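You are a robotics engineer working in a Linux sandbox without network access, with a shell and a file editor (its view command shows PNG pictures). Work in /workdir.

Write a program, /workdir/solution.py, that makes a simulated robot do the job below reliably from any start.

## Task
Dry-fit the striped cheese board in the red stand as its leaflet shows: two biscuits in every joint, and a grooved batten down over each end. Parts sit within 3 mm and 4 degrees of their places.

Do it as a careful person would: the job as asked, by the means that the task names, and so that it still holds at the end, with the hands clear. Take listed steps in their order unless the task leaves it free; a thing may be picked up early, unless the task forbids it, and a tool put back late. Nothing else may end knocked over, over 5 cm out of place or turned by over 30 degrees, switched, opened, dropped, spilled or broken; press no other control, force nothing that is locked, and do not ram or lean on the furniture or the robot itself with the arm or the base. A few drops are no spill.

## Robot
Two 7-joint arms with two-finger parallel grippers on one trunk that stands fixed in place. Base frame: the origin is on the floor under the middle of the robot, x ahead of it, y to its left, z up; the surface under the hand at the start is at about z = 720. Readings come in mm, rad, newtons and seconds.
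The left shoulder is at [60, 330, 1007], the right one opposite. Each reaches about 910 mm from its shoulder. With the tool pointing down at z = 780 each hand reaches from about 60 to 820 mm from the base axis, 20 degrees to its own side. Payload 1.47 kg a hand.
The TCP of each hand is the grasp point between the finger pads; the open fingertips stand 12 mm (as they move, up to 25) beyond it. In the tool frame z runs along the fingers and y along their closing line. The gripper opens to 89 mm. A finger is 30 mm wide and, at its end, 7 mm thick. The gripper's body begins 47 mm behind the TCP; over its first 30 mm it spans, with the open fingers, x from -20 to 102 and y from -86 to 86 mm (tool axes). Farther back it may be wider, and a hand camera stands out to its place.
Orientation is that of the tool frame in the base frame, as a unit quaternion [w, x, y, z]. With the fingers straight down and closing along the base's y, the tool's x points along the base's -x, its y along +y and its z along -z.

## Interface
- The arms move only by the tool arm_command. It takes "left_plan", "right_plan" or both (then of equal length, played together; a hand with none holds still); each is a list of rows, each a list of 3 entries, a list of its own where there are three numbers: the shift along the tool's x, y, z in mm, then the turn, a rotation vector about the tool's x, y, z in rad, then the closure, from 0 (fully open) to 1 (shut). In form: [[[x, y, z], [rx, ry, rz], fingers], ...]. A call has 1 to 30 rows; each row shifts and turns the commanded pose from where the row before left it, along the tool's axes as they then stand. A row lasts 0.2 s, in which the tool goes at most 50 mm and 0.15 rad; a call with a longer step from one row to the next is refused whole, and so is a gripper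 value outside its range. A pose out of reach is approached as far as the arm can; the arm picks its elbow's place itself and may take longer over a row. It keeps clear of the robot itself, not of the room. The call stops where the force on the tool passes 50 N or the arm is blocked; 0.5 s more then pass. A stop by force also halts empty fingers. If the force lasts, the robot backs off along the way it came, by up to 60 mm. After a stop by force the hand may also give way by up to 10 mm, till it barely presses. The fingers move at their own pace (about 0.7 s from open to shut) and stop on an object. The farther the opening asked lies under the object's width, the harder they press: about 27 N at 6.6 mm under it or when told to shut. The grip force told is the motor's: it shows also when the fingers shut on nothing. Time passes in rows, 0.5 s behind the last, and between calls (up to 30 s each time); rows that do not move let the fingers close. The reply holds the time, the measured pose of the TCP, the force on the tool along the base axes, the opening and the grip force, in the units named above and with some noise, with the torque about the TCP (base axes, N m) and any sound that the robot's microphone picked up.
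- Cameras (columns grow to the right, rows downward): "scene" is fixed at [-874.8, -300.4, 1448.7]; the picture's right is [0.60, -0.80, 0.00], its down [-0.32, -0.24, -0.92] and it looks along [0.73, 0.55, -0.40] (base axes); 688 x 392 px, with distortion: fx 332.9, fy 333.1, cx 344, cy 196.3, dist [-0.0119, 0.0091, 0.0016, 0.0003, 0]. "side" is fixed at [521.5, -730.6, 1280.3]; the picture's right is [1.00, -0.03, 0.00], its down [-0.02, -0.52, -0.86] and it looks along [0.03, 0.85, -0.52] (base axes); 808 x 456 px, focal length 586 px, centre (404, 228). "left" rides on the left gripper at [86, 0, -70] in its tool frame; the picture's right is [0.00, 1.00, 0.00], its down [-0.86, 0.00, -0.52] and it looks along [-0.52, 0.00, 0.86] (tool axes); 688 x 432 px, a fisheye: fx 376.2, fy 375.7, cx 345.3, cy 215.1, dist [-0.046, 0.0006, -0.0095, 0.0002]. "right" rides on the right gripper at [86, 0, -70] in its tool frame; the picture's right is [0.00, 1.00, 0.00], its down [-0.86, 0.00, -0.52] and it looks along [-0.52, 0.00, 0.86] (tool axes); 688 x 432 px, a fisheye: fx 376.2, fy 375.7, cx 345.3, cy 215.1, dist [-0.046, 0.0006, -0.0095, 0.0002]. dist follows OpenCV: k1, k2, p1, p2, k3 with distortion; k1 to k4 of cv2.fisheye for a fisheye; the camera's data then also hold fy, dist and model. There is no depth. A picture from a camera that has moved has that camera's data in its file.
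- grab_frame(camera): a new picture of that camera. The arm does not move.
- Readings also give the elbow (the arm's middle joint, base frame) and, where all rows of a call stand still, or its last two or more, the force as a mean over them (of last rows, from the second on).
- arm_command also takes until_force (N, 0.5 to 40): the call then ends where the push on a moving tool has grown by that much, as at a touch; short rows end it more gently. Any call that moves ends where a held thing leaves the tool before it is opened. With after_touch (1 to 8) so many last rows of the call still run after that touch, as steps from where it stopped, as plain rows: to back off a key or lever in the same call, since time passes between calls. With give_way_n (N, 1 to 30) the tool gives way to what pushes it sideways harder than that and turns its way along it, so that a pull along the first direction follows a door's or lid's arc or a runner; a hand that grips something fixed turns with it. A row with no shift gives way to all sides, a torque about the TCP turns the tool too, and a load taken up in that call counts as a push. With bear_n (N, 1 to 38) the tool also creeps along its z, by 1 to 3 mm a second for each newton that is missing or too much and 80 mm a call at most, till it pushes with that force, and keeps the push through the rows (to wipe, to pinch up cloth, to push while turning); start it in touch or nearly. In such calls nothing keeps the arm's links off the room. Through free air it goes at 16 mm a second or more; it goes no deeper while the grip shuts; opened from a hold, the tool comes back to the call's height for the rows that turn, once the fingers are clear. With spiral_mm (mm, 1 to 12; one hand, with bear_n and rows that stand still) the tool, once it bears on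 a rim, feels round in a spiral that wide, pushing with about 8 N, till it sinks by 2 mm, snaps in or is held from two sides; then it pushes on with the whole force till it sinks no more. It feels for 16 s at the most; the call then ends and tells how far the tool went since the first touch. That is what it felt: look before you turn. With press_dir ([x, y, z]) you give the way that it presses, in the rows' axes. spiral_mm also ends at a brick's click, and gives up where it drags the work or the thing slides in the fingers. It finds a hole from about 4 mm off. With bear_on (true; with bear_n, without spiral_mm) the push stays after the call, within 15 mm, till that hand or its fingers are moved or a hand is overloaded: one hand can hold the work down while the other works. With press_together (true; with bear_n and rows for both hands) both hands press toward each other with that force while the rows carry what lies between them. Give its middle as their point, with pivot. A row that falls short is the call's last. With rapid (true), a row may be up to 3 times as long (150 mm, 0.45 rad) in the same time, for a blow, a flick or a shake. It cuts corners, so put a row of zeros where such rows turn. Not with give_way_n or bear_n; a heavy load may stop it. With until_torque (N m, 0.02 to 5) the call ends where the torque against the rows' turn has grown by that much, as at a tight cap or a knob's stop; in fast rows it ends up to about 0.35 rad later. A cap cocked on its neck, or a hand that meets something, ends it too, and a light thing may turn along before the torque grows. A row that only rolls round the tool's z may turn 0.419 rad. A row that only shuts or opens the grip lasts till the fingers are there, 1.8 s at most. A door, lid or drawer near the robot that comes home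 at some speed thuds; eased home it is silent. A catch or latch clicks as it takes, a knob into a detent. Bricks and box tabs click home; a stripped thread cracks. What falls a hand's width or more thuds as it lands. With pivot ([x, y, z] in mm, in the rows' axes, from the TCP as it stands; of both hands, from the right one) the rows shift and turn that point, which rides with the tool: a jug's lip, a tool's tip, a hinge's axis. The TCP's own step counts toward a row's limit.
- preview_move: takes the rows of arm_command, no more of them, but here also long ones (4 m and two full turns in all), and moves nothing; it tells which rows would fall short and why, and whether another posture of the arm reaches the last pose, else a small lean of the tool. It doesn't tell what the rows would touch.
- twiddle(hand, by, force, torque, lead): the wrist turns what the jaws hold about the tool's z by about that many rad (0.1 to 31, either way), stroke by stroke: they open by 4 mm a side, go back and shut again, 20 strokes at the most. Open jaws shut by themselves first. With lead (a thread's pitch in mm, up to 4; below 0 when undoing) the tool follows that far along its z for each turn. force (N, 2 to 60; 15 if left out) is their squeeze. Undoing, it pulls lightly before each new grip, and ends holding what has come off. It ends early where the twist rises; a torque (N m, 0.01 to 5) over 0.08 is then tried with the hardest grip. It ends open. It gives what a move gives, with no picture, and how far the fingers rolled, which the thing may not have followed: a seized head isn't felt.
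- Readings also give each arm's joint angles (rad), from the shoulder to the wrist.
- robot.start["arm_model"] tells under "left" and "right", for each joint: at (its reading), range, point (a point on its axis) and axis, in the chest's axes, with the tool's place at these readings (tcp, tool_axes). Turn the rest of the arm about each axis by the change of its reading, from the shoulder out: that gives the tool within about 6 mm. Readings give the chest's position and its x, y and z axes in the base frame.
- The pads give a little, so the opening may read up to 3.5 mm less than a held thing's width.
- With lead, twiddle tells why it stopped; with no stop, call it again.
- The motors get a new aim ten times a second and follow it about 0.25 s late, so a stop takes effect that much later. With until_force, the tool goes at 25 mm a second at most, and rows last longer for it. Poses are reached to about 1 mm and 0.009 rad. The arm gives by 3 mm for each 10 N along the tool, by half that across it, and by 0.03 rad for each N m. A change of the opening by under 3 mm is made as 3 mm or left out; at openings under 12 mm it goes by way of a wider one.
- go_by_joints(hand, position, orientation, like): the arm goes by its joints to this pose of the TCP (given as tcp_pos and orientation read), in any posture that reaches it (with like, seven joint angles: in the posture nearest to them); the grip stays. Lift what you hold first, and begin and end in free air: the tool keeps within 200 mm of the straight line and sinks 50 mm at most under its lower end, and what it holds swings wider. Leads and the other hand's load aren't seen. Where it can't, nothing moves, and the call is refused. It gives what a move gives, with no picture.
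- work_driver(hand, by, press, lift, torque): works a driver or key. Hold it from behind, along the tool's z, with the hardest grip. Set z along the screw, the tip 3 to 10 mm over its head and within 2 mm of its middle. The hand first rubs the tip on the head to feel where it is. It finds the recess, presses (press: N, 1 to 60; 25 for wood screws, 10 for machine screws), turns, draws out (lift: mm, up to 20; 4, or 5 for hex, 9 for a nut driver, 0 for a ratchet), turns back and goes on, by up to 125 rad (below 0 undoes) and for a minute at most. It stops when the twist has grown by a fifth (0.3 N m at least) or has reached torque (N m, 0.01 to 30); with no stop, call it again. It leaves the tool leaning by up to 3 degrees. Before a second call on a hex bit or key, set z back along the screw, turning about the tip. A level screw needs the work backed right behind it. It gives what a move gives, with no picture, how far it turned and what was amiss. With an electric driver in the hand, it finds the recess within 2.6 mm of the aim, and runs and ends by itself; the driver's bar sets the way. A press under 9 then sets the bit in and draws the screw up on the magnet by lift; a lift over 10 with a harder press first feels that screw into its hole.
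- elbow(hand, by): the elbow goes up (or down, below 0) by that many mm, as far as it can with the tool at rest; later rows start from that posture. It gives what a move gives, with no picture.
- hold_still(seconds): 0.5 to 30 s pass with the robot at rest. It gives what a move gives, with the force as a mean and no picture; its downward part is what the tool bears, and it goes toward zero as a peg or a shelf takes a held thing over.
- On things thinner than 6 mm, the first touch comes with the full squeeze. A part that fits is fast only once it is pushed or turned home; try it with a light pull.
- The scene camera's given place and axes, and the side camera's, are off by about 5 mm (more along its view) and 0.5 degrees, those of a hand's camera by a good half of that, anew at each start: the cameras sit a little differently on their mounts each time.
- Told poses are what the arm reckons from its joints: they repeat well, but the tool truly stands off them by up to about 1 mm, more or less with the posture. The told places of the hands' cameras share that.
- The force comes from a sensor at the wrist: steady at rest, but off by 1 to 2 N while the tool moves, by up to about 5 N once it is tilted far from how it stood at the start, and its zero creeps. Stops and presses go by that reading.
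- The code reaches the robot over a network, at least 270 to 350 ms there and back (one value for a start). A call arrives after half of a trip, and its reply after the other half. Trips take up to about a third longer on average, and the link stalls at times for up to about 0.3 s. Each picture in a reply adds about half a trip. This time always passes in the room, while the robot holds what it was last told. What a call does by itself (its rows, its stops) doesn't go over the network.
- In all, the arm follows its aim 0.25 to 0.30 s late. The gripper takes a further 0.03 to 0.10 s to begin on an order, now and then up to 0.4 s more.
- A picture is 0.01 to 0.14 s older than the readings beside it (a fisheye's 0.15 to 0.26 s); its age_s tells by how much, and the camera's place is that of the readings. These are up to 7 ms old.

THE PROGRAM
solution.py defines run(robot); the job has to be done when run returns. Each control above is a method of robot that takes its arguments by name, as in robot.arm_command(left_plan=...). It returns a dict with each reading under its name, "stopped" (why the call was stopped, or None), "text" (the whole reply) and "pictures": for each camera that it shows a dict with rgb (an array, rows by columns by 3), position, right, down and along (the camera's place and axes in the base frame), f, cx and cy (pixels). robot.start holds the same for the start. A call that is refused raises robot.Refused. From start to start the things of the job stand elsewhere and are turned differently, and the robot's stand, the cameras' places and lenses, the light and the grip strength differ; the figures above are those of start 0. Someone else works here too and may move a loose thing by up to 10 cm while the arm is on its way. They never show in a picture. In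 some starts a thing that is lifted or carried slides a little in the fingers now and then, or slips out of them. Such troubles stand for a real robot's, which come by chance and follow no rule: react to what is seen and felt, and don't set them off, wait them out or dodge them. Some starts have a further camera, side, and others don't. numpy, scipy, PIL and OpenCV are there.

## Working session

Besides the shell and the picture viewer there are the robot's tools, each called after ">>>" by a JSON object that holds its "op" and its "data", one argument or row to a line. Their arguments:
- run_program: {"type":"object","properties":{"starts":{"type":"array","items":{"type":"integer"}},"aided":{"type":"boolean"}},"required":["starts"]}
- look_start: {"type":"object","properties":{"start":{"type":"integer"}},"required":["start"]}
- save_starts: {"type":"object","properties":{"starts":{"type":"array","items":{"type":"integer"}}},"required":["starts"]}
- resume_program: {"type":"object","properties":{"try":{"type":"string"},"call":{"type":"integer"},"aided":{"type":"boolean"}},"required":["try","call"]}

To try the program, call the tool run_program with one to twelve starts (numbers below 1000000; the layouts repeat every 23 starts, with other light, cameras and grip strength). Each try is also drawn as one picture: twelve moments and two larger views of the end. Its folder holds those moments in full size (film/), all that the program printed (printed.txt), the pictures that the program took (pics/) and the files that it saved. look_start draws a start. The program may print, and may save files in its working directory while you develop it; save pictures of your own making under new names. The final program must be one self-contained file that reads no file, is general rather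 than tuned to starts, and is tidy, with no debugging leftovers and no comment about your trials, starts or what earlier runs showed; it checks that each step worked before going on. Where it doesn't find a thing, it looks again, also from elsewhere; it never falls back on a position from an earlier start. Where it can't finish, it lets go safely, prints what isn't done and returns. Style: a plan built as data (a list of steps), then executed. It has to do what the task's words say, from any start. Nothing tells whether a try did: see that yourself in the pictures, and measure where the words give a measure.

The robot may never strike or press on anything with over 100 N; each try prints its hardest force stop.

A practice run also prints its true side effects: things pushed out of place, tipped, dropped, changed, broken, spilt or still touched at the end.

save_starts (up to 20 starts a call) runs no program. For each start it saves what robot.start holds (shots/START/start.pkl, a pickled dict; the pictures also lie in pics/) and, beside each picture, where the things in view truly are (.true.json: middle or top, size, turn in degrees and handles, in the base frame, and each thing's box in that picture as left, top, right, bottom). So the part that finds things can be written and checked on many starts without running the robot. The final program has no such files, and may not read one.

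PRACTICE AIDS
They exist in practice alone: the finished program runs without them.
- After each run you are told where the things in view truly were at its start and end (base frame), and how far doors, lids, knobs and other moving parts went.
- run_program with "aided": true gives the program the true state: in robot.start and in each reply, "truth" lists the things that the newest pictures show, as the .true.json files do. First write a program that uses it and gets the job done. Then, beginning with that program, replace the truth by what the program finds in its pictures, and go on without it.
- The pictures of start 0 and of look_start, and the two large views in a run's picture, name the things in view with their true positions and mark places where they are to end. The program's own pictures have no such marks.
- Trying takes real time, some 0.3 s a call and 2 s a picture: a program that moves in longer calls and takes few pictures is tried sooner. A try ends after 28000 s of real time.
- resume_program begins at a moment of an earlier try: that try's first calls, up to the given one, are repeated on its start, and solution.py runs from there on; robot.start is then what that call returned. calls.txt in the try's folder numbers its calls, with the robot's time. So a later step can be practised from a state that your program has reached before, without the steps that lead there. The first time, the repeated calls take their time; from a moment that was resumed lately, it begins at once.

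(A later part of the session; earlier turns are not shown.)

```bash
cd /workdir && ls . src dev runs && cat src/00_head.py src/10_camera.py src/15_boxes.py
```

```text
.:
dev
pics
runs
shots
solution.py
src
start0
survey.py

dev:
env.py
foff.npy
kin.py
lib.py
mont.py
t1.py
t2.py
t3.py
t4.py
t5.py
t6.py
t7.py
x1.py
x2.py
x3.py
x4.py
xbase.py

runs:
002_start1
004_start21
005_start21
006_start21
007_start1
007_start11
007_start6
007_start7
007_start9

src:
00_head.py
10_camera.py
15_boxes.py
20_find.py
"""Dry-fits the striped cheese board in the red stand. Lengths are in mm, angles in rad unless named in degrees."""

import copy
import itertools
import math
from dataclasses import dataclass

import cv2
import numpy as np
from scipy.ndimage import gaussian_filter1d, minimum_filter1d
from scipy.optimize import least_squares
from scipy.spatial.transform import Rotation

UP = np.array([0.0, 0.0, 1.0])
EDGE_NOISE = 0.25  # pixels

# The kit. A part's own axes run along its length, across its thickness and up.
TABLE_Z = 720.0
STAND = np.array([260.0, 70.0, 20.0])
POCKET_DEPTH = 12.0
STAVE = np.array([180.0, 18.0, 34.0])
TONGUE = np.array([8.0, 5.0])
SLOT = np.array([64.0, 5.0])
SLOT_OFFSET = 48.0
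BISCUIT = np.array([56.0, 4.0, 23.0])
BISCUIT_RACKED_Z = TABLE_Z + 17.3
RACK_Z = TABLE_Z + 12.0
RACK_SIDE = 165.0
BATTEN = np.array([26.0, 18.0, 170.0])  # the groove faces along its own x
BATTEN_RACKED_TOP = TABLE_Z + 176.0
HOLDER_Z = TABLE_Z + 26.0

# ---------------------------------------------------------------- poses and pictures

def turn(vector):
    return Rotation.from_rotvec(vector).as_matrix()


def turn_between(a, b):
    """Rotation vector, in base axes, that takes orientation a to b."""
    return Rotation.from_matrix(b @ a.T).as_rotvec()


class Pose:
    """A rigid frame: origin p and axes R (as columns)."""

    def __init__(self, p=(0, 0, 0), R=None):
        self.p = np.array(p, float)
        self.R = np.eye(3) if R is None else np.array(R, float)

    @staticmethod
    def level(p, yaw):
        return Pose(p, turn([0, 0, yaw]))

    @property
    def yaw(self):
        return math.atan2(self.R[1, 0], self.R[0, 0])

    def __mul__(self, other):
        return Pose(self.p + self.R @ other.p, self.R @ other.R)

    def inverse(self):
        return Pose(-self.R.T @ self.p, self.R.T)

    def to_base(self, points):
        return np.asarray(points, float) @ self.R.T + self.p

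    def to_local(self, points):
        return (np.asarray(points, float) - self.p) @ self.R

    def nudged(self, step):
        """Shifted and turned by six numbers in its own axes."""
        return self * Pose(step[:3], turn(step[3:]))

    def shifted(self, by):
        return Pose(self.p + by, self.R)

    def raised(self, height):
        return self.shifted(UP * height)

    def half_turned(self):
        return self * Pose(R=np.diag([-1.0, -1.0, 1.0]))


class View:
    """One picture of a hand's fisheye camera and the place it was taken from."""

    def __init__(self, picture):
        self.rgb = np.asarray(picture["rgb"], np.float32)
        self.focal = np.array([picture["f"], picture["fy"]])
        self.centre = np.array([picture["cx"], picture["cy"]])
        self.dist = picture["dist"]
        axes = np.array([picture["right"], picture["down"], picture["along"]]).T
        self.told = Pose(picture["position"], Rotation.from_matrix(axes).as_matrix())
        self.camera = self.told
        self.tool = None
        self.hidden = np.zeros(self.rgb.shape[:2], np.float32)

    def project(self, points, camera=None):
        local = (camera or self.camera).to_local(points)
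        radius = np.hypot(local[..., 0], local[..., 1]) + 1e-9
        angle = np.minimum(np.arctan2(radius, local[..., 2]), 1.4)
        scale = angle * np.polyval([*self.dist[::-1], 1.0], angle * angle) / radius
        return self.centre + self.focal * local[..., :2] * scale[..., None]

    def sample(self, points):
        """Colours at base-frame points, and whether each is in the picture and clear of the fingers."""
        pixels = self.project(points).astype(np.float32)
        flat = pixels.reshape(-1, pixels.shape[-2], 2)
        colours = cv2.remap(self.rgb, flat, None, cv2.INTER_LINEAR, borderMode=cv2.BORDER_REPLICATE)
        hidden = cv2.remap(self.hidden, flat, None, cv2.INTER_LINEAR, borderValue=1.0)
        inside = np.linalg.norm(pixels - self.centre, axis=-1) < 0.95 * self.focal[0]
        return colours.reshape(*pixels.shape[:-1], 3), inside & (hidden.reshape(inside.shape) < 0.05)

    def hide(self, corners):
        """Marks the outline of a convex body as hiding what lies behind it."""
        pairs = np.array(list(itertools.combinations(corners, 2)))
        points = np.linspace(pairs[:, 0], pairs[:, 1], 5).reshape(-1, 3)
        hull = cv2.convexHull(np.round(self.project(points)).astype(np.int32))
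        cv2.fillConvexPoly(self.hidden, hull, 1.0)


# ---------------------------------------------------------------- fitting outlines to pictures

def outline(*lines):
    """Short edge pieces from (start, end, outward normal, count) lines: rows of middle, half span, normal."""
    pieces = []
    for start, end, normal, count in lines:
        ends = np.linspace(start, end, count + 1)
        pieces += [[(a + b) / 2, (b - a) / 2, normal] for a, b in zip(ends, ends[1:])]
    return np.array(pieces, float)


def mirrored(pieces, *axes):
    for axis in axes:
        pieces = np.concatenate([pieces, pieces * np.where(np.arange(3) == axis, -1, 1)])
    return pieces


class Profiles:
    """Colour contrast across each piece of an outline, as a function of the offset from it."""

    STEP = 0.15

    def __init__(self, view, pose, pieces, reach, brighter_outside=False):
        self.view, self.pieces = view, pieces
        self.middle = pose.to_base(pieces[:, 0])
        self.span, self.normal = pieces[:, 1] @ pose.R.T, pieces[:, 2] @ pose.R.T
        margin = 8
        count = int(reach / self.STEP) + margin
        offsets = np.arange(-count, count + 1) * self.STEP
        along = np.linspace(-0.92, 0.92, 13)
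        points = (self.middle[:, None, None] + along[:, None, None] * self.span[:, None, None]
                  + offsets[:, None] * self.normal[:, None, None])
        colours, seen = view.sample(points)
        slope = gaussian_filter1d(colours.mean(1), 2.5, axis=1, order=1) / self.STEP
        contrast = np.maximum(slope.sum(2), 0) / 1.7 if brighter_outside else np.linalg.norm(slope, axis=2)
        self.seen = minimum_filter1d(seen.all(1), 9, axis=1)[:, margin:-margin]
        self.contrast = contrast[:, margin:-margin] * self.seen
        self.offsets = offsets[margin:-margin]

    def support(self, shifts):
        """How well the outline lies on edges when its pieces are offset by each row of shifts."""
        value = np.log1p(self.contrast / 6.0)
        index = np.clip(np.round((shifts - self.offsets[0]) / self.STEP).astype(int), 0, len(self.offsets) - 1)
        return value[np.arange(len(value)), index].sum(-1)

    def peaks(self, least=3.0):
        """The pieces that show an edge, and the pixel at which each shows it."""
        c = self.contrast
        is_peak = np.zeros(c.shape, bool)
        is_peak[:, 1:-1] = ((c[:, 1:-1] >= c[:, :-2]) & (c[:, 1:-1] > c[:, 2:])
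                            & self.seen[:, :-2] & self.seen[:, 2:])
        weighted = c * is_peak * np.exp(-(self.offsets / self.offsets[-1]) ** 2)
        rows = np.flatnonzero(weighted.max(1) > least)
        best = weighted[rows].argmax(1)
        before, top, after = (c[rows, best + k] for k in (-1, 0, 1))
        offset = self.offsets[best] + self.STEP * 0.5 * (before - after) / (before - 2 * top + after - 1e-9)
        return rows, self.view.project(self.middle[rows] + offset[:, None] * self.normal[rows])


def edge_gaps(view, camera, pose, pieces, pixels):
    """Distance in pixels by which found edges lie outside the projected pieces."""
    middle = pieces[:, 0]
    a, b, c = view.project(pose.to_base([middle, middle + 0.05 * pieces[:, 1], middle + 0.2 * pieces[:, 2]]), camera)
    across = (b - a)[:, ::-1] * [1, -1]
    across /= np.linalg.norm(across, axis=1, keepdims=True) + 1e-12
    across *= np.sign(np.sum(across * (c - a), axis=1))[:, None]
    return np.sum(across * (pixels - a), axis=1)


def solve(gaps, leeway):
    """Robust least squares: the parameters, each held near zero by its leeway, that close the gaps."""
    leeway = np.asarray(leeway, float)

    def residuals(x):
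        gap = gaps(x * leeway) / EDGE_NOISE
        return np.concatenate([np.sign(gap) * 2.0 * np.sqrt(np.log1p(gap * gap / 4.0) + 1e-12), x])

    plain = least_squares(lambda x: np.concatenate([gaps(x * leeway) / EDGE_NOISE, x]),
                          np.zeros(len(leeway)), loss="soft_l1", f_scale=2.0, max_nfev=25).x
    return least_squares(residuals, plain, max_nfev=25).x * leeway


def slide_to_edges(view, pose, pieces, reach, turn_reach):
    """Coarse search in the outline's own plane for the shift and turn with most edge support."""
    arm = np.abs(pieces[:, 0, :2]).max()
    profiles = Profiles(view, pose, pieces, max(reach) + arm * turn_reach)
    normal, middle = pieces[:, 2], pieces[:, 0]
    lever = np.cross(middle, normal)[:, 2]
    grid = np.stack(np.meshgrid(*[np.linspace(-r, r, 2 * int(r / step) + 1) for r, step in
                                  zip((*reach, turn_reach), (0.6, 0.45, 0.6 / arm))]), -1).reshape(-1, 3)
    score = profiles.support(grid[:, :2] @ normal[:, :2].T + grid[:, 2:] * lever)
    dx, dy, yaw = grid[score.argmax()]
    return pose.nudged([dx, dy, 0, 0, 0, yaw])


def fit_outline(views, pose, pieces, leeway, reaches=(1.5, 0.9)):
    """Moves a pose onto the edges seen. Returns it with a flag for each piece that lies on an edge."""
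    start, step = pose, np.zeros(7)
    for reach in reaches:
        found = [(view, *Profiles(view, pose, pieces, reach).peaks()) for view in views]

        def gaps(x):
            return np.concatenate([edge_gaps(view, view.camera, start.nudged(x[:6]), pieces[rows], pixels) - x[6]
                                   for view, rows, pixels in found])

        step = solve(gaps, [*leeway, 0.3])
        pose = start.nudged(step[:6])
    on_edge = np.zeros(len(pieces), bool)
    on_edge[np.concatenate([rows for _, rows, _ in found])[np.abs(gaps(step)) < 1.0]] = True
    return pose, on_edge

# ---------------------------------------------------------------- boxes

@dataclass
class Box:
    pose: Pose
    half: np.ndarray

    @staticmethod
    def under(top, size):
        """The box of this size whose top face has its middle at the pose."""
        return Box(top * Pose([0, 0, -size[2] / 2]), np.array(size, float) / 2)

    @staticmethod
    def between(low, high):
        return Box(Pose(np.add(low, high) / 2), np.abs(np.subtract(high, low)) / 2)

    def distance(self, points):
        """Distance of points from the surface, below zero inside."""
        beyond = np.abs(self.pose.to_local(points)) - self.half
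        return np.linalg.norm(np.maximum(beyond, 0), axis=-1) + np.minimum(beyond.max(-1), 0)

    def points(self, spacing):
        """Points over the surface."""
        axes = [np.linspace(-h, h, int(2 * h / spacing) + 2) for h in self.half]
        grid = np.stack(np.meshgrid(*axes), -1).reshape(-1, 3)
        return self.pose.to_base(grid[np.any(np.abs(grid) > self.half - 1e-6, axis=1)])

    def corners(self):
        return self.points(np.inf)


def box_gap(a, b):
    return min(a.distance([*b.points(6.0), b.pose.p]).min(), b.distance([*a.points(6.0), a.pose.p]).min())


def stave_box(top):
    return Box.under(top, STAVE + [2 * TONGUE[0], 0, 0])
```

```bash
cd /workdir && cat src/20_find.py
```

```text
# ---------------------------------------------------------------- finding things

CAMERA_TILT = math.radians(31.1)
NOMINAL_MOUNT = Pose([86, 0, -70], turn([0, -CAMERA_TILT, 0]) @ turn([0, 0, math.pi / 2]))


def facing(pieces, eye):
    """The same pieces, searched square to the line of sight."""
    normal = np.cross(pieces[:, 1], pieces[:, 0] - eye)
    normal /= np.linalg.norm(normal, axis=1, keepdims=True)
    normal *= np.sign(np.sum(normal * pieces[:, 2], axis=1))[:, None]
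    return np.stack([pieces[:, 0], pieces[:, 1], normal], axis=1)


# Outlines, in each thing's own axes with the origin in the middle of its top face (fingers: tool axes, fully open).
FINGER_OUTLINE = mirrored(facing(outline(
    ((15, 47.3, 10.2), (15, 50.8, 10.2), (0, 0, 1), 1),
    ((11, 44.4, 10.2), (-9, 44.4, 10.1), (0, 0, 1), 3),
    ((-14.25, 44.4, 5), (-14.25, 44.4, -20), (-1, 0, 0), 4),
    ((15, 52.1, 8.5), (15, 52.1, -5), (0, 1, 0), 2),
    ((15, 53.1, -9), (15, 53.15, -27), (0, 1, 0), 3),
    ((9, 65.2, -36.8), (9, 71.5, -43.1), (0, 0.74, 0.67), 2)), NOMINAL_MOUNT.p), 1)
STAND_OUTLINE = mirrored(outline(((2, 35, 0), (128, 35, 0), (0, 1, 0), 7),
                                 ((130, 1, 0), (130, 33, 0), (1, 0, 0), 4)), 0, 1)
STAVE_OUTLINE = mirrored(outline(((0, 9, 0), (88, 9, 0), (0, 1, 0), 8),
                                 ((90, 3.8, 0), (90, 8, 0), (1, 0, 0), 2),
                                 ((91.5, 2.5, 0), (97, 2.5, 0), (0, 1, 0), 1),
                                 ((98, 0, 0), (98, 1.7, 0), (1, 0, 0), 1)), 0, 1)


def calibrate_mount(views):
    """Where the camera truly sits on the hand, from the outline of the open fingers."""
    view = copy.copy(views[0])
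    view.rgb = np.mean([v.rgb for v in views], axis=0)
    view.hidden = np.zeros_like(view.hidden)
    view.camera = NOMINAL_MOUNT
    across = np.arange(-7, 7.1, 0.4)
    grid = np.stack(np.meshgrid(across, across, np.arange(-8, 8.1, 1.0)), -1).reshape(-1, 3)
    profiles = Profiles(view, Pose(), FINGER_OUTLINE, 10.0, brighter_outside=True)
    score = profiles.support(-grid @ NOMINAL_MOUNT.R.T @ FINGER_OUTLINE[:, 2].T)
    view.camera = NOMINAL_MOUNT.nudged([*grid[score.argmax()], 0, 0, 0])
    for reach in (1.5, 0.9):
        rows, pixels = Profiles(view, Pose(), FINGER_OUTLINE, reach, brighter_outside=True).peaks(2.0)

        def gaps(x):
            return edge_gaps(view, NOMINAL_MOUNT.nudged(x[:6]), Pose(), FINGER_OUTLINE[rows], pixels) - x[6]

        step = solve(gaps, [3, 3, 4, 0.005, 0.005, 0.005, 0.2])
        view.camera = NOMINAL_MOUNT.nudged(step[:6])
    return view.camera, np.sum(np.abs(gaps(step)) < 0.8) / len(FINGER_OUTLINE)


def chroma(colours):
    """Redness and blueness, free of brightness."""
    logs = np.log(np.asarray(colours) + 6.0)
    return np.stack([logs[..., 0] - logs[..., 1], logs[..., 2] - logs[..., 1]], -1)


class PlanView:
    """The bench as seen from straight above, resampled from one picture at chosen heights."""

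    PITCH = 2.0
    X = np.arange(440.0, 960.0, PITCH)
    Y = np.arange(-620.0, 660.0, PITCH)

    def __init__(self, view):
        self.view = view
        colours, seen = self.at(TABLE_Z)
        tints = chroma(colours)
        near = seen & ((self.X > 500) & (self.X < 840))[:, None] & (np.abs(self.Y) < 400)
        green = near & (tints.sum(-1) < np.percentile(tints.sum(-1)[near], 60)) & (tints[..., 0] < 0.05)
        green &= np.linalg.norm(tints - np.median(tints[green], axis=0), axis=-1) < 0.1
        self.bench = np.median(colours[green], axis=0)

    def at(self, z):
        x, y = np.meshgrid(self.X, self.Y, indexing="ij")
        colours, seen = self.view.sample(np.stack([x, y, np.full_like(x, z)], -1))
        return cv2.GaussianBlur(colours, (0, 0), 0.6), seen

    def tints(self, z):
        """Redness, blueness and brightness against the bench, and where they are seen."""
        colours, seen = self.at(z)
        shift = chroma(colours) - chroma(self.bench)
        return shift[..., 0], shift[..., 1], colours.sum(-1) / self.bench.sum(), seen

    @classmethod
    def place(cls, row, column):
        return np.array([cls.X[0] + row * cls.PITCH, cls.Y[0] + column * cls.PITCH])


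def ramp(value, low, high):
    return np.clip((value - low) / (high - low), 0.0, 1.0)


# How much a colour, given as redness, blueness and brightness against the bench, looks like each material.
MATERIALS = {
    "maple": lambda r, b, v: ramp(v, 1.04, 1.2) * ramp(r, 0.38, 0.3),
    "cherry": lambda r, b, v: ramp(r, 0.25, 0.33) * ramp(b, -0.14, -0.21) * ramp(v, 0.4, 0.55),
    "walnut": lambda r, b, v: ramp(r, 0.22, 0.3) * ramp(r, 0.72, 0.6) * ramp(b, -0.26, -0.18) * ramp(v, 1.1, 0.95),
    "red": lambda r, b, v: ramp(r, 0.5, 0.65) * ramp(b, -0.2, -0.1),
    "blue": lambda r, b, v: ramp(b, 0.15, 0.28) * ramp(v, 1.0, 0.85) * ramp(r, 0.25, 0.15),
    "beech": lambda r, b, v: ramp(r - b, 0.1, 0.35),
    "oak": lambda r, b, v: ramp(r, 0.18, 0.26) * ramp(b, -0.08, -0.16),
    "not bench": lambda r, b, v: np.maximum(ramp(np.hypot(r, b), 0.06, 0.12), ramp(v, 1.15, 1.27)),
}


def material_map(plans, material, z):
    """How far the pictures that see a place at this height agree on the material there."""
    total, count = 0.0, 0.0
    for plan in plans:
        *tints, seen = plan.tints(z)
        total, count = total + MATERIALS[material](*tints) * seen, count + seen
    return (total / np.maximum(count, 1)).astype(np.float32)


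def column_map(plans, material, heights):
    """Where the material may stand through all of these heights: no picture shows anything else there."""
    column, count = 1.0, 0
    for plan, z in itertools.product(plans, heights):
        *tints, seen = plan.tints(z)
        column, count = np.minimum(column, np.where(seen, MATERIALS[material](*tints), 1.0)), count + seen
    return (column * (count >= len(heights))).astype(np.float32)


def find_bars(image, length, width, count, yaws, least=0.3):
    """The best separate places (score, xy, yaw) of a bar of this size in a plan image."""
    flank = 7.0
    half = int((math.hypot(length, width) / 2 + flank) / PlanView.PITCH) + 1
    x, y = np.mgrid[-half:half + 1, -half:half + 1] * PlanView.PITCH
    scores = []
    for yaw in yaws:
        along, across = np.abs(x * math.cos(yaw) + y * math.sin(yaw)), np.abs(y * math.cos(yaw) - x * math.sin(yaw))
        outside = np.maximum(along - length / 2, across - width / 2)
        core, rim = ramp(outside, 0.5, -1.5), ramp(outside, 0.5, 2.5) * (outside < flank)
        kernel = (core / core.sum() - rim / rim.sum()).astype(np.float32)
        scores.append(cv2.filter2D(image, -1, kernel, borderType=cv2.BORDER_CONSTANT))
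    best, which = np.max(scores, axis=0), np.argmax(scores, axis=0)
    x, y = np.meshgrid(PlanView.X, PlanView.Y, indexing="ij")
    bars = []
    while len(bars) < count and best.max() > least:
        cell = np.unravel_index(best.argmax(), best.shape)
        xy, yaw = PlanView.place(*cell), yaws[which[cell]]
        bars.append((float(best[cell]), xy, yaw))
        local = Pose.level([*xy, 0], yaw).to_local(np.stack([x, y, 0 * x], -1))
        best[(np.abs(local[..., 0]) < 0.75 * length + 8) & (np.abs(local[..., 1]) < width + 6)] = 0
    return bars


ALL_YAWS = np.radians(np.arange(0.0, 180.0, 3.0))
LEVEL = [2.0, 2.0, 0.7, 0.004, 0.004, 0.03]  # leeway of a thing that stands level at a known height


def find_stand(plans):
    """The middle of the stand's top, with its x to the robot's left."""
    z = TABLE_Z + STAND[2]
    for _, xy, yaw in find_bars(material_map(plans, "red", z), *STAND[:2], 1, ALL_YAWS, least=0.5):
        pose, on_edge = fit_outline([p.view for p in plans], Pose.level([*xy, z], yaw), STAND_OUTLINE, LEVEL, (4, 2))
        if on_edge.mean() > 0.6:
            return Pose.level(pose.p, pose.yaw)
    return None


def slot_contrast(view, top):
    """How much darker a stave's top is where its slots would be; None if that isn't in view."""
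    along = np.concatenate([np.linspace(-68, -28, 12), np.linspace(28, 68, 12)])
    colours, seen = view.sample(top.to_base([[[x, y, 0] for x in along] for y in (-5.5, -1.2, 0, 1.2, 5.5)]))
    if seen.all(0).sum() < 8:
        return None
    level = colours[:, seen.all(0)].sum(-1).mean(1)
    return 1.0 - level[1:4].min() / level[[0, 4]].mean()


def find_staves(plans, wood, stand):
    """Staves of this wood that stand on edge on the bench, best first, each as the pose of its top."""
    z = TABLE_Z + STAVE[2]
    image = material_map(plans, wood, z) * column_map(plans, "not bench", (TABLE_Z + 2, z - 2))
    views, staves = [p.view for p in plans], []
    for _, xy, yaw in find_bars(image, STAVE[0] + TONGUE[0], STAVE[1], 4, ALL_YAWS):
        top, on_edge = fit_outline(views, Pose.level([*xy, z], yaw), STAVE_OUTLINE, LEVEL, (4, 2))
        top = Pose.level([*top.p[:2], z], top.yaw)
        in_stand = np.all(np.abs(stand.to_local(top.p)[:2]) < STAND[:2] / 2)
        if on_edge.mean() > 0.6 and not in_stand and all(box_gap(stave_box(top), stave_box(s)) > -2 for s in staves):
            staves.append(top)
    return staves


def find_biscuits(plans):
    """The middles of the biscuits that stand in the blue rack."""
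    blue = cv2.morphologyEx((material_map(plans, "blue", RACK_Z) > 0.4).astype(np.uint8), cv2.MORPH_CLOSE,
                            np.ones((11, 11), np.uint8))
    contours, _ = cv2.findContours(cv2.morphologyEx(blue, cv2.MORPH_OPEN, np.ones((25, 25), np.uint8)),
                                   cv2.RETR_EXTERNAL, cv2.CHAIN_APPROX_SIMPLE)
    contours = [c for c in contours if 0.5 < cv2.contourArea(c) * PlanView.PITCH ** 2 / RACK_SIDE ** 2 < 1.5]
    if not contours:
        return []
    rack = np.zeros_like(blue)
    cv2.fillConvexPoly(rack, np.int32(cv2.boxPoints(cv2.minAreaRect(max(contours, key=cv2.contourArea)))), 1)
    image = material_map(plans, "beech", BISCUIT_RACKED_Z + 4) * cv2.dilate(rack, np.ones((5, 5), np.uint8))
    bars = find_bars(image, BISCUIT[0] - 4, BISCUIT[1] + 1, 8, ALL_YAWS, least=0.25)
    yaw = np.angle(sum(score * np.exp(2j * yaw) for score, _, yaw in bars)) / 2
    return [Pose.level([*xy, BISCUIT_RACKED_Z], yaw) for _, xy, _ in bars]


def find_battens(plans, stand):
    """The tops of the battens that stand in their holder; which way each groove faces is left open."""
    image = column_map(plans, "oak", np.linspace(HOLDER_Z + 20, BATTEN_RACKED_TOP - 3, 5))
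    bars = find_bars(image, *BATTEN[:2], 4, ALL_YAWS[::2], least=0.45)
    bars = [bar for bar in bars if 150 < np.linalg.norm(bar[1] - stand.p[:2]) < 450]
    return [Pose.level([*xy, BATTEN_RACKED_TOP], yaw) for _, xy, yaw in bars[:2]]
```

```bash
cd /workdir && cat dev/env.py dev/lib.py dev/kin.py dev/xbase.py dev/mont.py dev/t7.py; cat dev/x4.py
```

```text
import sys,glob,pickle,json,os; sys.path.insert(0,'/workdir/dev')
from lib import *
np.set_printoptions(precision=2,suppress=True,linewidth=170)
exec(compile(''.join(open(f).read() for f in sorted(glob.glob('/workdir/src/*.py'))),'sol','exec'))
def q2R(q): return Rotation.from_quat([q[1],q[2],q[3],q[0]]).as_matrix()
def runpics(d): return [f for f in sorted(glob.glob(d+'/pics/*.png')) if not os.path.basename(f).startswith('000')]
def draw(view,pose,pieces,ok=None,im=None,s=2):
    if im is None: im=cv2.resize(view.rgb.astype(np.uint8),None,fx=s,fy=s,interpolation=cv2.INTER_CUBIC)
    a=view.project(pose.to_base(pieces[:,0]-.8*pieces[:,1])); b=view.project(pose.to_base(pieces[:,0]+.8*pieces[:,1]))
    for i in range(len(a)):
        c=(0,255,0) if ok is None or ok[i] else (255,0,255)
        cv2.line(im,tuple((((a[i]+.5)*s-.5)*16).astype(int)),tuple((((b[i]+.5)*s-.5)*16).astype(int)),c,1,cv2.LINE_AA,4)
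    return im
def truth(s):
    seen={}
    for f in glob.glob(f'/workdir/shots/{s}/pics/*.true.json'):
        for t in json.load(open(f))['things']: seen[(t['name'],tuple(t['centre']))]=t
    return list(seen.values())
def hide_fingers(v,w=88.8):
    for sg in(1,-1):
        dz=0
        v.hide(v.tool.to_base([[x,sg*(w/2+y),z] for x in(-16,16) for y in(-1,9) for z in(-30,12)]))
        v.hide(v.tool.to_base([[x,sg*(w/2+y),z] for x in(-12,16) for y,z in((0,-28),(14,-28),(40,-55),(0,-55))]))
def startviews(s):
    st=pickle.load(open(f'/workdir/shots/{s}/start.pkl','rb')); V=[]
    for h in('left','right'):
        v=View(st['pictures'][h]); m,q=calibrate_mount([v]); v.tool=Pose(st[h+'_tcp_pos'],q2R(st[h+'_orientation'])); v.camera=v.tool*m; hide_fingers(v); V.append(v)
    return V
def logviews(d,n=None):
    y0,log,tr=pickle.load(open('/workdir/runs/'+d+'/log.pkl','rb')); fs=runpics('/workdir/runs/'+d); V=[]
    for f,(s,rd,_) in list(zip(fs,log))[:n]:
        v=View(loadpic(f)); v.tool=Pose(rd[s+'_tcp_pos'],q2R(rd[s+'_orientation'])); v.side=s; V.append(v)
    for s in('left','right'):
        W=[v for v in V if v.side==s]; m,q=calibrate_mount(W[:2])
        for v in W: v.camera=v.tool*m; hide_fingers(v)
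    return V
import json, pickle, numpy as np, cv2
from PIL import Image
from scipy.spatial.transform import Rotation as Rot
def loadpic(path):
    path=path.replace('.png','')
    p=json.load(open(path+'.json')); p['rgb']=np.array(Image.open(path+'.png').convert('RGB'))
    for k in('position','right','down','along','dist'):
        if k in p: p[k]=np.array(p[k],float)
    return p
def project(p,X):
    X=np.asarray(X,float)-p['position']
    R=np.array([p['right'],p['down'],p['along']])
    c=X@R.T
    if p.get('model')=='fisheye':
        r=np.hypot(c[...,0],c[...,1])+1e-9; th=np.arctan2(r,c[...,2]); k=p['dist']; t2=th*th
        d=th*(1+t2*(k[0]+t2*(k[1]+t2*(k[2]+t2*k[3]))))/r
        return np.stack([p['cx']+p['f']*d*c[...,0],p['cy']+p['fy']*d*c[...,1]],-1)
    return np.stack([p['cx']+p['f']*c[...,0]/c[...,2],p['cy']+p.get('fy',p['f'])*c[...,1]/c[...,2]],-1)
def ortho(p,z,x0,x1,y0,y1,s=2.0):
    # picture right = +y, down = +x
    xs=x0+np.arange(int((x1-x0)*s))/s; ys=y0+np.arange(int((y1-y0)*s))/s
    X,Y=np.meshgrid(xs,ys,indexing='ij')
    uv=project(p,np.stack([X,Y,np.full_like(X,z)],-1)).astype(np.float32)
    return cv2.remap(p['rgb'],uv[...,0],uv[...,1],cv2.INTER_CUBIC)
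def grid(im,x0,y0,s,step=50):
    im=im.copy()
    h,w=im.shape[:2]
    for x in np.arange(np.ceil(x0/step)*step,x0+h/s,step):
        r=int(round((x-x0)*s)); cv2.line(im,(0,r),(12,r),(255,255,0),1); im[r,::6]=(255,255,0); cv2.putText(im,'%g'%x,(14,r+4),0,0.4,(255,255,0),1)
    for y in np.arange(np.ceil(y0/step)*step,y0+w/s,step):
        c=int(round((y-y0)*s)); im[::6,min(c,w-1)]=(255,255,0); cv2.putText(im,'%g'%y,(c-10,12),0,0.4,(255,255,0),1)
    return im
def save(im,name): Image.fromarray(im).save('/workdir/pics/'+name+'.png')
def plane(p,o,u,v,ur,vr,s):
    # columns along u, rows along v
    us=ur[0]+np.arange(int((ur[1]-ur[0])*s))/s; vs=vr[0]+np.arange(int((vr[1]-vr[0])*s))/s
    X=np.array(o,float)+us[None,:,None]*np.array(u,float)+vs[:,None,None]*np.array(v,float)
    uv=project(p,X).astype(np.float32)
    return cv2.remap(p['rgb'],uv[...,0],uv[...,1],cv2.INTER_CUBIC)
def ticks(im,ur,vr,s,step=10):
    im=im.copy(); h,w=im.shape[:2]
    for a in np.arange(np.ceil(ur[0]/step)*step,ur[1],step):
        c=int(round((a-ur[0])*s)); im[::8,min(c,w-1)]=(0,255,255); cv2.putText(im,'%g'%a,(c-10,10),0,0.35,(255,255,0),1)
    for a in np.arange(np.ceil(vr[0]/step)*step,vr[1],step):
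        r=int(round((a-vr[0])*s)); im[min(r,h-1),::8]=(0,255,255); cv2.putText(im,'%g'%a,(0,r+4),0,0.35,(255,255,0),1)
    return im
def pl(p,o,u,v,ur,vr,s,step=10): return ticks(plane(p,o,u,v,ur,vr,s),ur,vr,s,step)
def vst(ims):
    w=max(i.shape[1] for i in ims); return np.vstack([np.pad(i,((0,2),(0,w-i.shape[1]),(0,0))) for i in ims])
def hst(ims):
    h=max(i.shape[0] for i in ims); return np.hstack([np.pad(i,((0,h-i.shape[0]),(0,2),(0,0))) for i in ims])
def rp(run,n):
    import glob
    return loadpic(sorted(glob.glob('/workdir/runs/%03d_*/pics/%03d_*.png'%(run,n)))[0])
import numpy as np, pickle
from scipy.spatial.transform import Rotation as Rot
def rodr(a,t):
    K=np.array([[0,-a[2],a[1]],[a[2],0,-a[0]],[-a[1],a[0],0]])
    return np.eye(3)+np.sin(t)*K+(1-np.cos(t))*K@K
class Kin:
    def __init__(s,m,chest):
        s.at=np.array(m['at']); s.lim=np.array(m['range']); s.pt=np.array(m['point'])+chest
        s.ax=np.array(m['axis']); s.ax/=np.linalg.norm(s.ax,axis=1)[:,None]
        s.tcp=np.array(m['tcp'])+chest; s.R=np.array(m['tool_axes']).T
    def fk(s,q):
        R=np.eye(3); t=np.zeros(3); P=[];A=[]
        for i in range(7):
            p=R@s.pt[i]+t; a=R@s.ax[i]; P.append(p);A.append(a)
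            Q=rodr(a,q[i]-s.at[i]); R=Q@R; t=Q@(t-p)+p
        return R@s.tcp+t,R@s.R,np.array(P),np.array(A)
    def ik(s,p,R,q,n=150):
        q=np.array(q,float)
        for i in range(n):
            x,Q,P,A=s.fk(q)
            e=np.r_[p-x,300*Rot.from_matrix(R@Q.T).as_rotvec()]
            if np.linalg.norm(e)<0.05: break
            J=np.r_[np.cross(A,x-P).T,300*A.T]
            d=J.T@np.linalg.solve(J@J.T+100*np.eye(6),e)
            d*=min(1,0.3/np.abs(d).max())
            q=np.clip(q+d,s.lim[:,0]+.05,s.lim[:,1]-.05)
        return q,np.linalg.norm(e)
def tool(close_yaw,lean,pitch=0):
    # y axis at close_yaw (deg, horizontal); lean: z tips toward the camera side(+x)
    c=np.radians(close_yaw); y=np.array([np.cos(c),np.sin(c),0]); z=np.array([0,0,-1.]); x=np.cross(y,z)
    R=np.array([x,y,z]).T
    return R@Rot.from_rotvec([np.radians(pitch),0,0]).as_matrix()@Rot.from_rotvec([0,np.radians(lean),0]).as_matrix()
if __name__=='__main__':
    st=pickle.load(open('shots/1/start.pkl','rb'))
    K={h:Kin(st['arm_model'][h],np.array(st['chest position'])) for h in('left','right')}
    for h in K:
        x,R,P,A=K[h].fk(np.zeros(7)); print(h,x.round(1),R.round(2),P.round(1),A.round(2),sep='\n')
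    print(tool(0,30).round(2),tool(180,30).round(2))
    # right arm: camera toward +y, z tips to +y  -> close_yaw 0 ; left: 180
    for h,cy in(('right',0),('left',180)):
        for lean in(0,10,20,30,40,50):
            for z in(750,820,900,960):
                row=[]
                for y in range(-400,500,50):
                    # max x
                    best=0;q=K[h].at
                    for x in range(600,860,10):
                        q,e=K[h].ik(np.array([x,y,z]),tool(cy,lean),q,60)
                        if e>0.5:
                            break
                        best=x
                    row.append(best)
                print(h,lean,z,row)
import numpy as np, pickle
from scipy.spatial.transform import Rotation as Rot
np.set_printoptions(precision=2,suppress=True,linewidth=150)
def tool(close_yaw,lean,pitch=0):
    c=np.radians(close_yaw); y=np.array([np.cos(c),np.sin(c),0]); z=np.array([0,0,-1.]); x=np.cross(y,z)
    R=np.array([x,y,z]).T
    return R@Rot.from_rotvec([np.radians(pitch),0,0]).as_matrix()@Rot.from_rotvec([0,np.radians(lean),0]).as_matrix()
def q2R(q): return Rot.from_quat([q[1],q[2],q[3],q[0]]).as_matrix()
def R2q(R):
    x,y,z,w=Rot.from_matrix(R).as_quat(); return [float(w),float(x),float(y),float(z)]
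class H:
    def __init__(s,robot,side):
        s.r=robot; s.side=side; s.g=0.0; s.read(robot.start); s.cp,s.cR=s.p.copy(),s.R.copy()
    def read(s,d):
        s.d=d; s.p=np.array(d[s.side+'_tcp_pos']); s.R=q2R(d[s.side+'_orientation']); s.f=np.array(d[s.side+'_ft_force']); s.q=np.array(d[s.side+'_joint angles']); s.w=d[s.side+'_gripper_width']
    def show(s,tag=''):
        print(tag,s.side,'t',s.d['time_s'],'p',s.p,'err',s.p-s.cp,'rot mrad',1000*Rot.from_matrix(s.R@s.cR.T).as_rotvec(),'f',s.f,'w',s.w,'q',s.q,'stop',s.d['stopped'],'pics',list(s.d.get('pictures',{})))
    def rows(s,p,R,step=45,n=None):
        rv=Rot.from_matrix(s.cR.T@R).as_rotvec(); d=np.array(p)-s.cp
        n=n or int(max(1,np.ceil(np.linalg.norm(d)/step),np.ceil(np.linalg.norm(rv)/0.14)))
        out=[];Q=s.cR
        for i in range(n):
            out.append([[float(v) for v in Q.T@d/n],[float(v) for v in rv/n],s.g]); Q=Q@Rot.from_rotvec(rv/n).as_matrix()
        s.cp=np.array(p,float); s.cR=R
        return out
    def send(s,rows,**k):
        for i in range(0,len(rows),30):
            s.read(s.r.arm_command(**{s.side+'_plan':rows[i:i+30]},**k))
        return s.d
    def go(s,p,R=None,step=45,n=None,**k):
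        return s.send(s.rows(p,s.cR if R is None else R,step,n),**k)
    def grip(s,g):
        s.g=g; return s.send([[[0,0,0],[0,0,0],g]])
    def joints(s,p,R,like=None):
        k={} if like is None else {'like':[float(v) for v in like]}
        s.read(s.r.go_by_joints(hand=s.side,position=[float(v) for v in p],orientation=R2q(R),**k)); s.cp=np.array(p,float); s.cR=R
    def pic(s): return s.r.grab_frame(camera=s.side)
import sys
from PIL import Image, ImageDraw
def mont(files,out,cols=2,scale=1.0,crop=None):
    ims=[Image.open(f).convert('RGB') for f in files]
    if crop: ims=[i.crop(crop) for i in ims]
    ims=[i.resize((int(i.width*scale),int(i.height*scale)),Image.LANCZOS) for i in ims]
    w=max(i.width for i in ims);h=max(i.height for i in ims)
    W=Image.new('RGB',(w*cols,h*((len(ims)+cols-1)//cols)))
    for k,i in enumerate(ims):
        ImageDraw.Draw(i).text((4,4),files[k].split('/')[-1],fill=(255,255,0)); W.paste(i,(k%cols*w,k//cols*h))
    W.save(out)
if __name__=='__main__':
    import glob
    d=glob.glob('/workdir/runs/'+sys.argv[1]+'*')[0]; cols=int(sys.argv[2]); sc=float(sys.argv[3])
    fs=[sorted(glob.glob(d+'/pics/'+(a if '_' in a else a.zfill(3)+'_')+'*.png'))[0] for a in sys.argv[4:]]
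    mont(fs,'/workdir/pics/a.png',cols,sc)
exec(open('/workdir/dev/env.py').read())
import time
def report(V,T,name):
    t=time.time(); plans=[PlanView(v) for v in V]; st=find_stand(plans)
    print('==',name,'stand',None if st is None else (st.p,round(np.degrees(st.yaw),2)))
    if st is None: return
    for w in('walnut','maple','cherry'):
        for s in find_staves(plans,w,st):
            c=[t for t in T if w in t['name']]
            t=min(c,key=lambda t:np.linalg.norm(s.p[:2]-t['centre'][:2])) if c else None
            near=min(V,key=lambda v:np.linalg.norm(v.camera.p-s.p)); sc=slot_contrast(near,s)
            print('   ',w,s.p[:2],*( (s.p[:2]-t['centre'][:2],'%.1f'%((np.degrees(s.yaw)-t['yaw']+90)%180-90),t['tilt']) if t else()),sc and round(sc,2))
    y0=round(st.p[1]/50)*50
    B=find_biscuits(plans); tb=np.array([[x,y0-y] for x in(549,593,637,681) for y in(196,284)])
    print('    biscuits',len(B),np.array([np.linalg.norm(tb-b.p[:2],axis=1).min() for b in B]),np.degrees(B[0].yaw).round(1) if B else '')
    print('    battens',[(b.p[:2]-[0,y0],round(np.degrees(b.yaw))) for b in find_battens(plans,st)])
if __name__=='__main__':
    for s in(6,1,9,11,7):
        report(logviews('007_start%d'%s,4),truth(s),s)
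def ori(az,lean): return tool(az-90,lean)
def run(robot):
    L=H(robot,'left'); R=H(robot,'right'); log=[]
    y0=[t for t in robot.start['truth'] if 'batten' in t['name']][0]['centre'][1]+310
    def path(h,p,az,lean,n):
        rows=[]; p0=h.cp.copy()
        for i in range(1,n+1):
            f=i/n; rows+=h.rows(p0+(np.array(p)-p0)*f,ori(h.az+(az-h.az)*f,h.lean+(lean-h.lean)*f),n=1)
        h.az,h.lean=az,lean
        return rows+[[[0,0,0],[0,0,0],0.]]*2
    def snap(h):
        d=h.pic(); p=d['pictures'][h.side]; log.append((h.side,{k:v for k,v in h.d.items() if k not in('pictures','text','truth')},{k:v for k,v in p.items() if k!='rgb'}))
    def both(a,b,n):
        d=robot.arm_command(left_plan=path(L,*a,n),right_plan=path(R,*b,n)); L.read(d); R.read(d); snap(L); snap(R)
        print(L.q,R.q,d['stopped'])
    def one(h,p,az,lean):
        n=int(max(np.linalg.norm(np.array(p)-h.cp)/45,np.hypot(az-h.az,lean-h.lean)/7.5))+1
        h.send(path(h,p,az,lean,n)); snap(h)
    L.lean=R.lean=0
    print(L.q,R.q)
    L.az=-180 if L.q[6]<0 else 180; R.az=180 if R.q[6]<0 else -180
    both(([580,380,1030],0,31),([580,-60,1030],0,31),26)
    both(([620,180,1000],0,31),([580,-280,1030],0,31),6)
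    if abs(y0)<=50:
        for h,s in((L,1),(R,-1)):
            o=R if h is L else L
            o.send(path(o,[480,-s*400,1030],0,20,12))
            for p,az,lean in [([690,0,920],0,31),([690,0,830],0,31),([640,0,850],0,60),([700,30,860],-45,31),([725,40,860],-90,31),([725,80,930],-90,31),([660,40,860],-90,31),([725,110,840],-90,52),([700,50,930],-90,20)]:
                one(h,[p[0],y0+s*p[1],p[2]],s*az,lean)
    pickle.dump((y0,log,robot.start['truth']),open('log.pkl','wb'))
```

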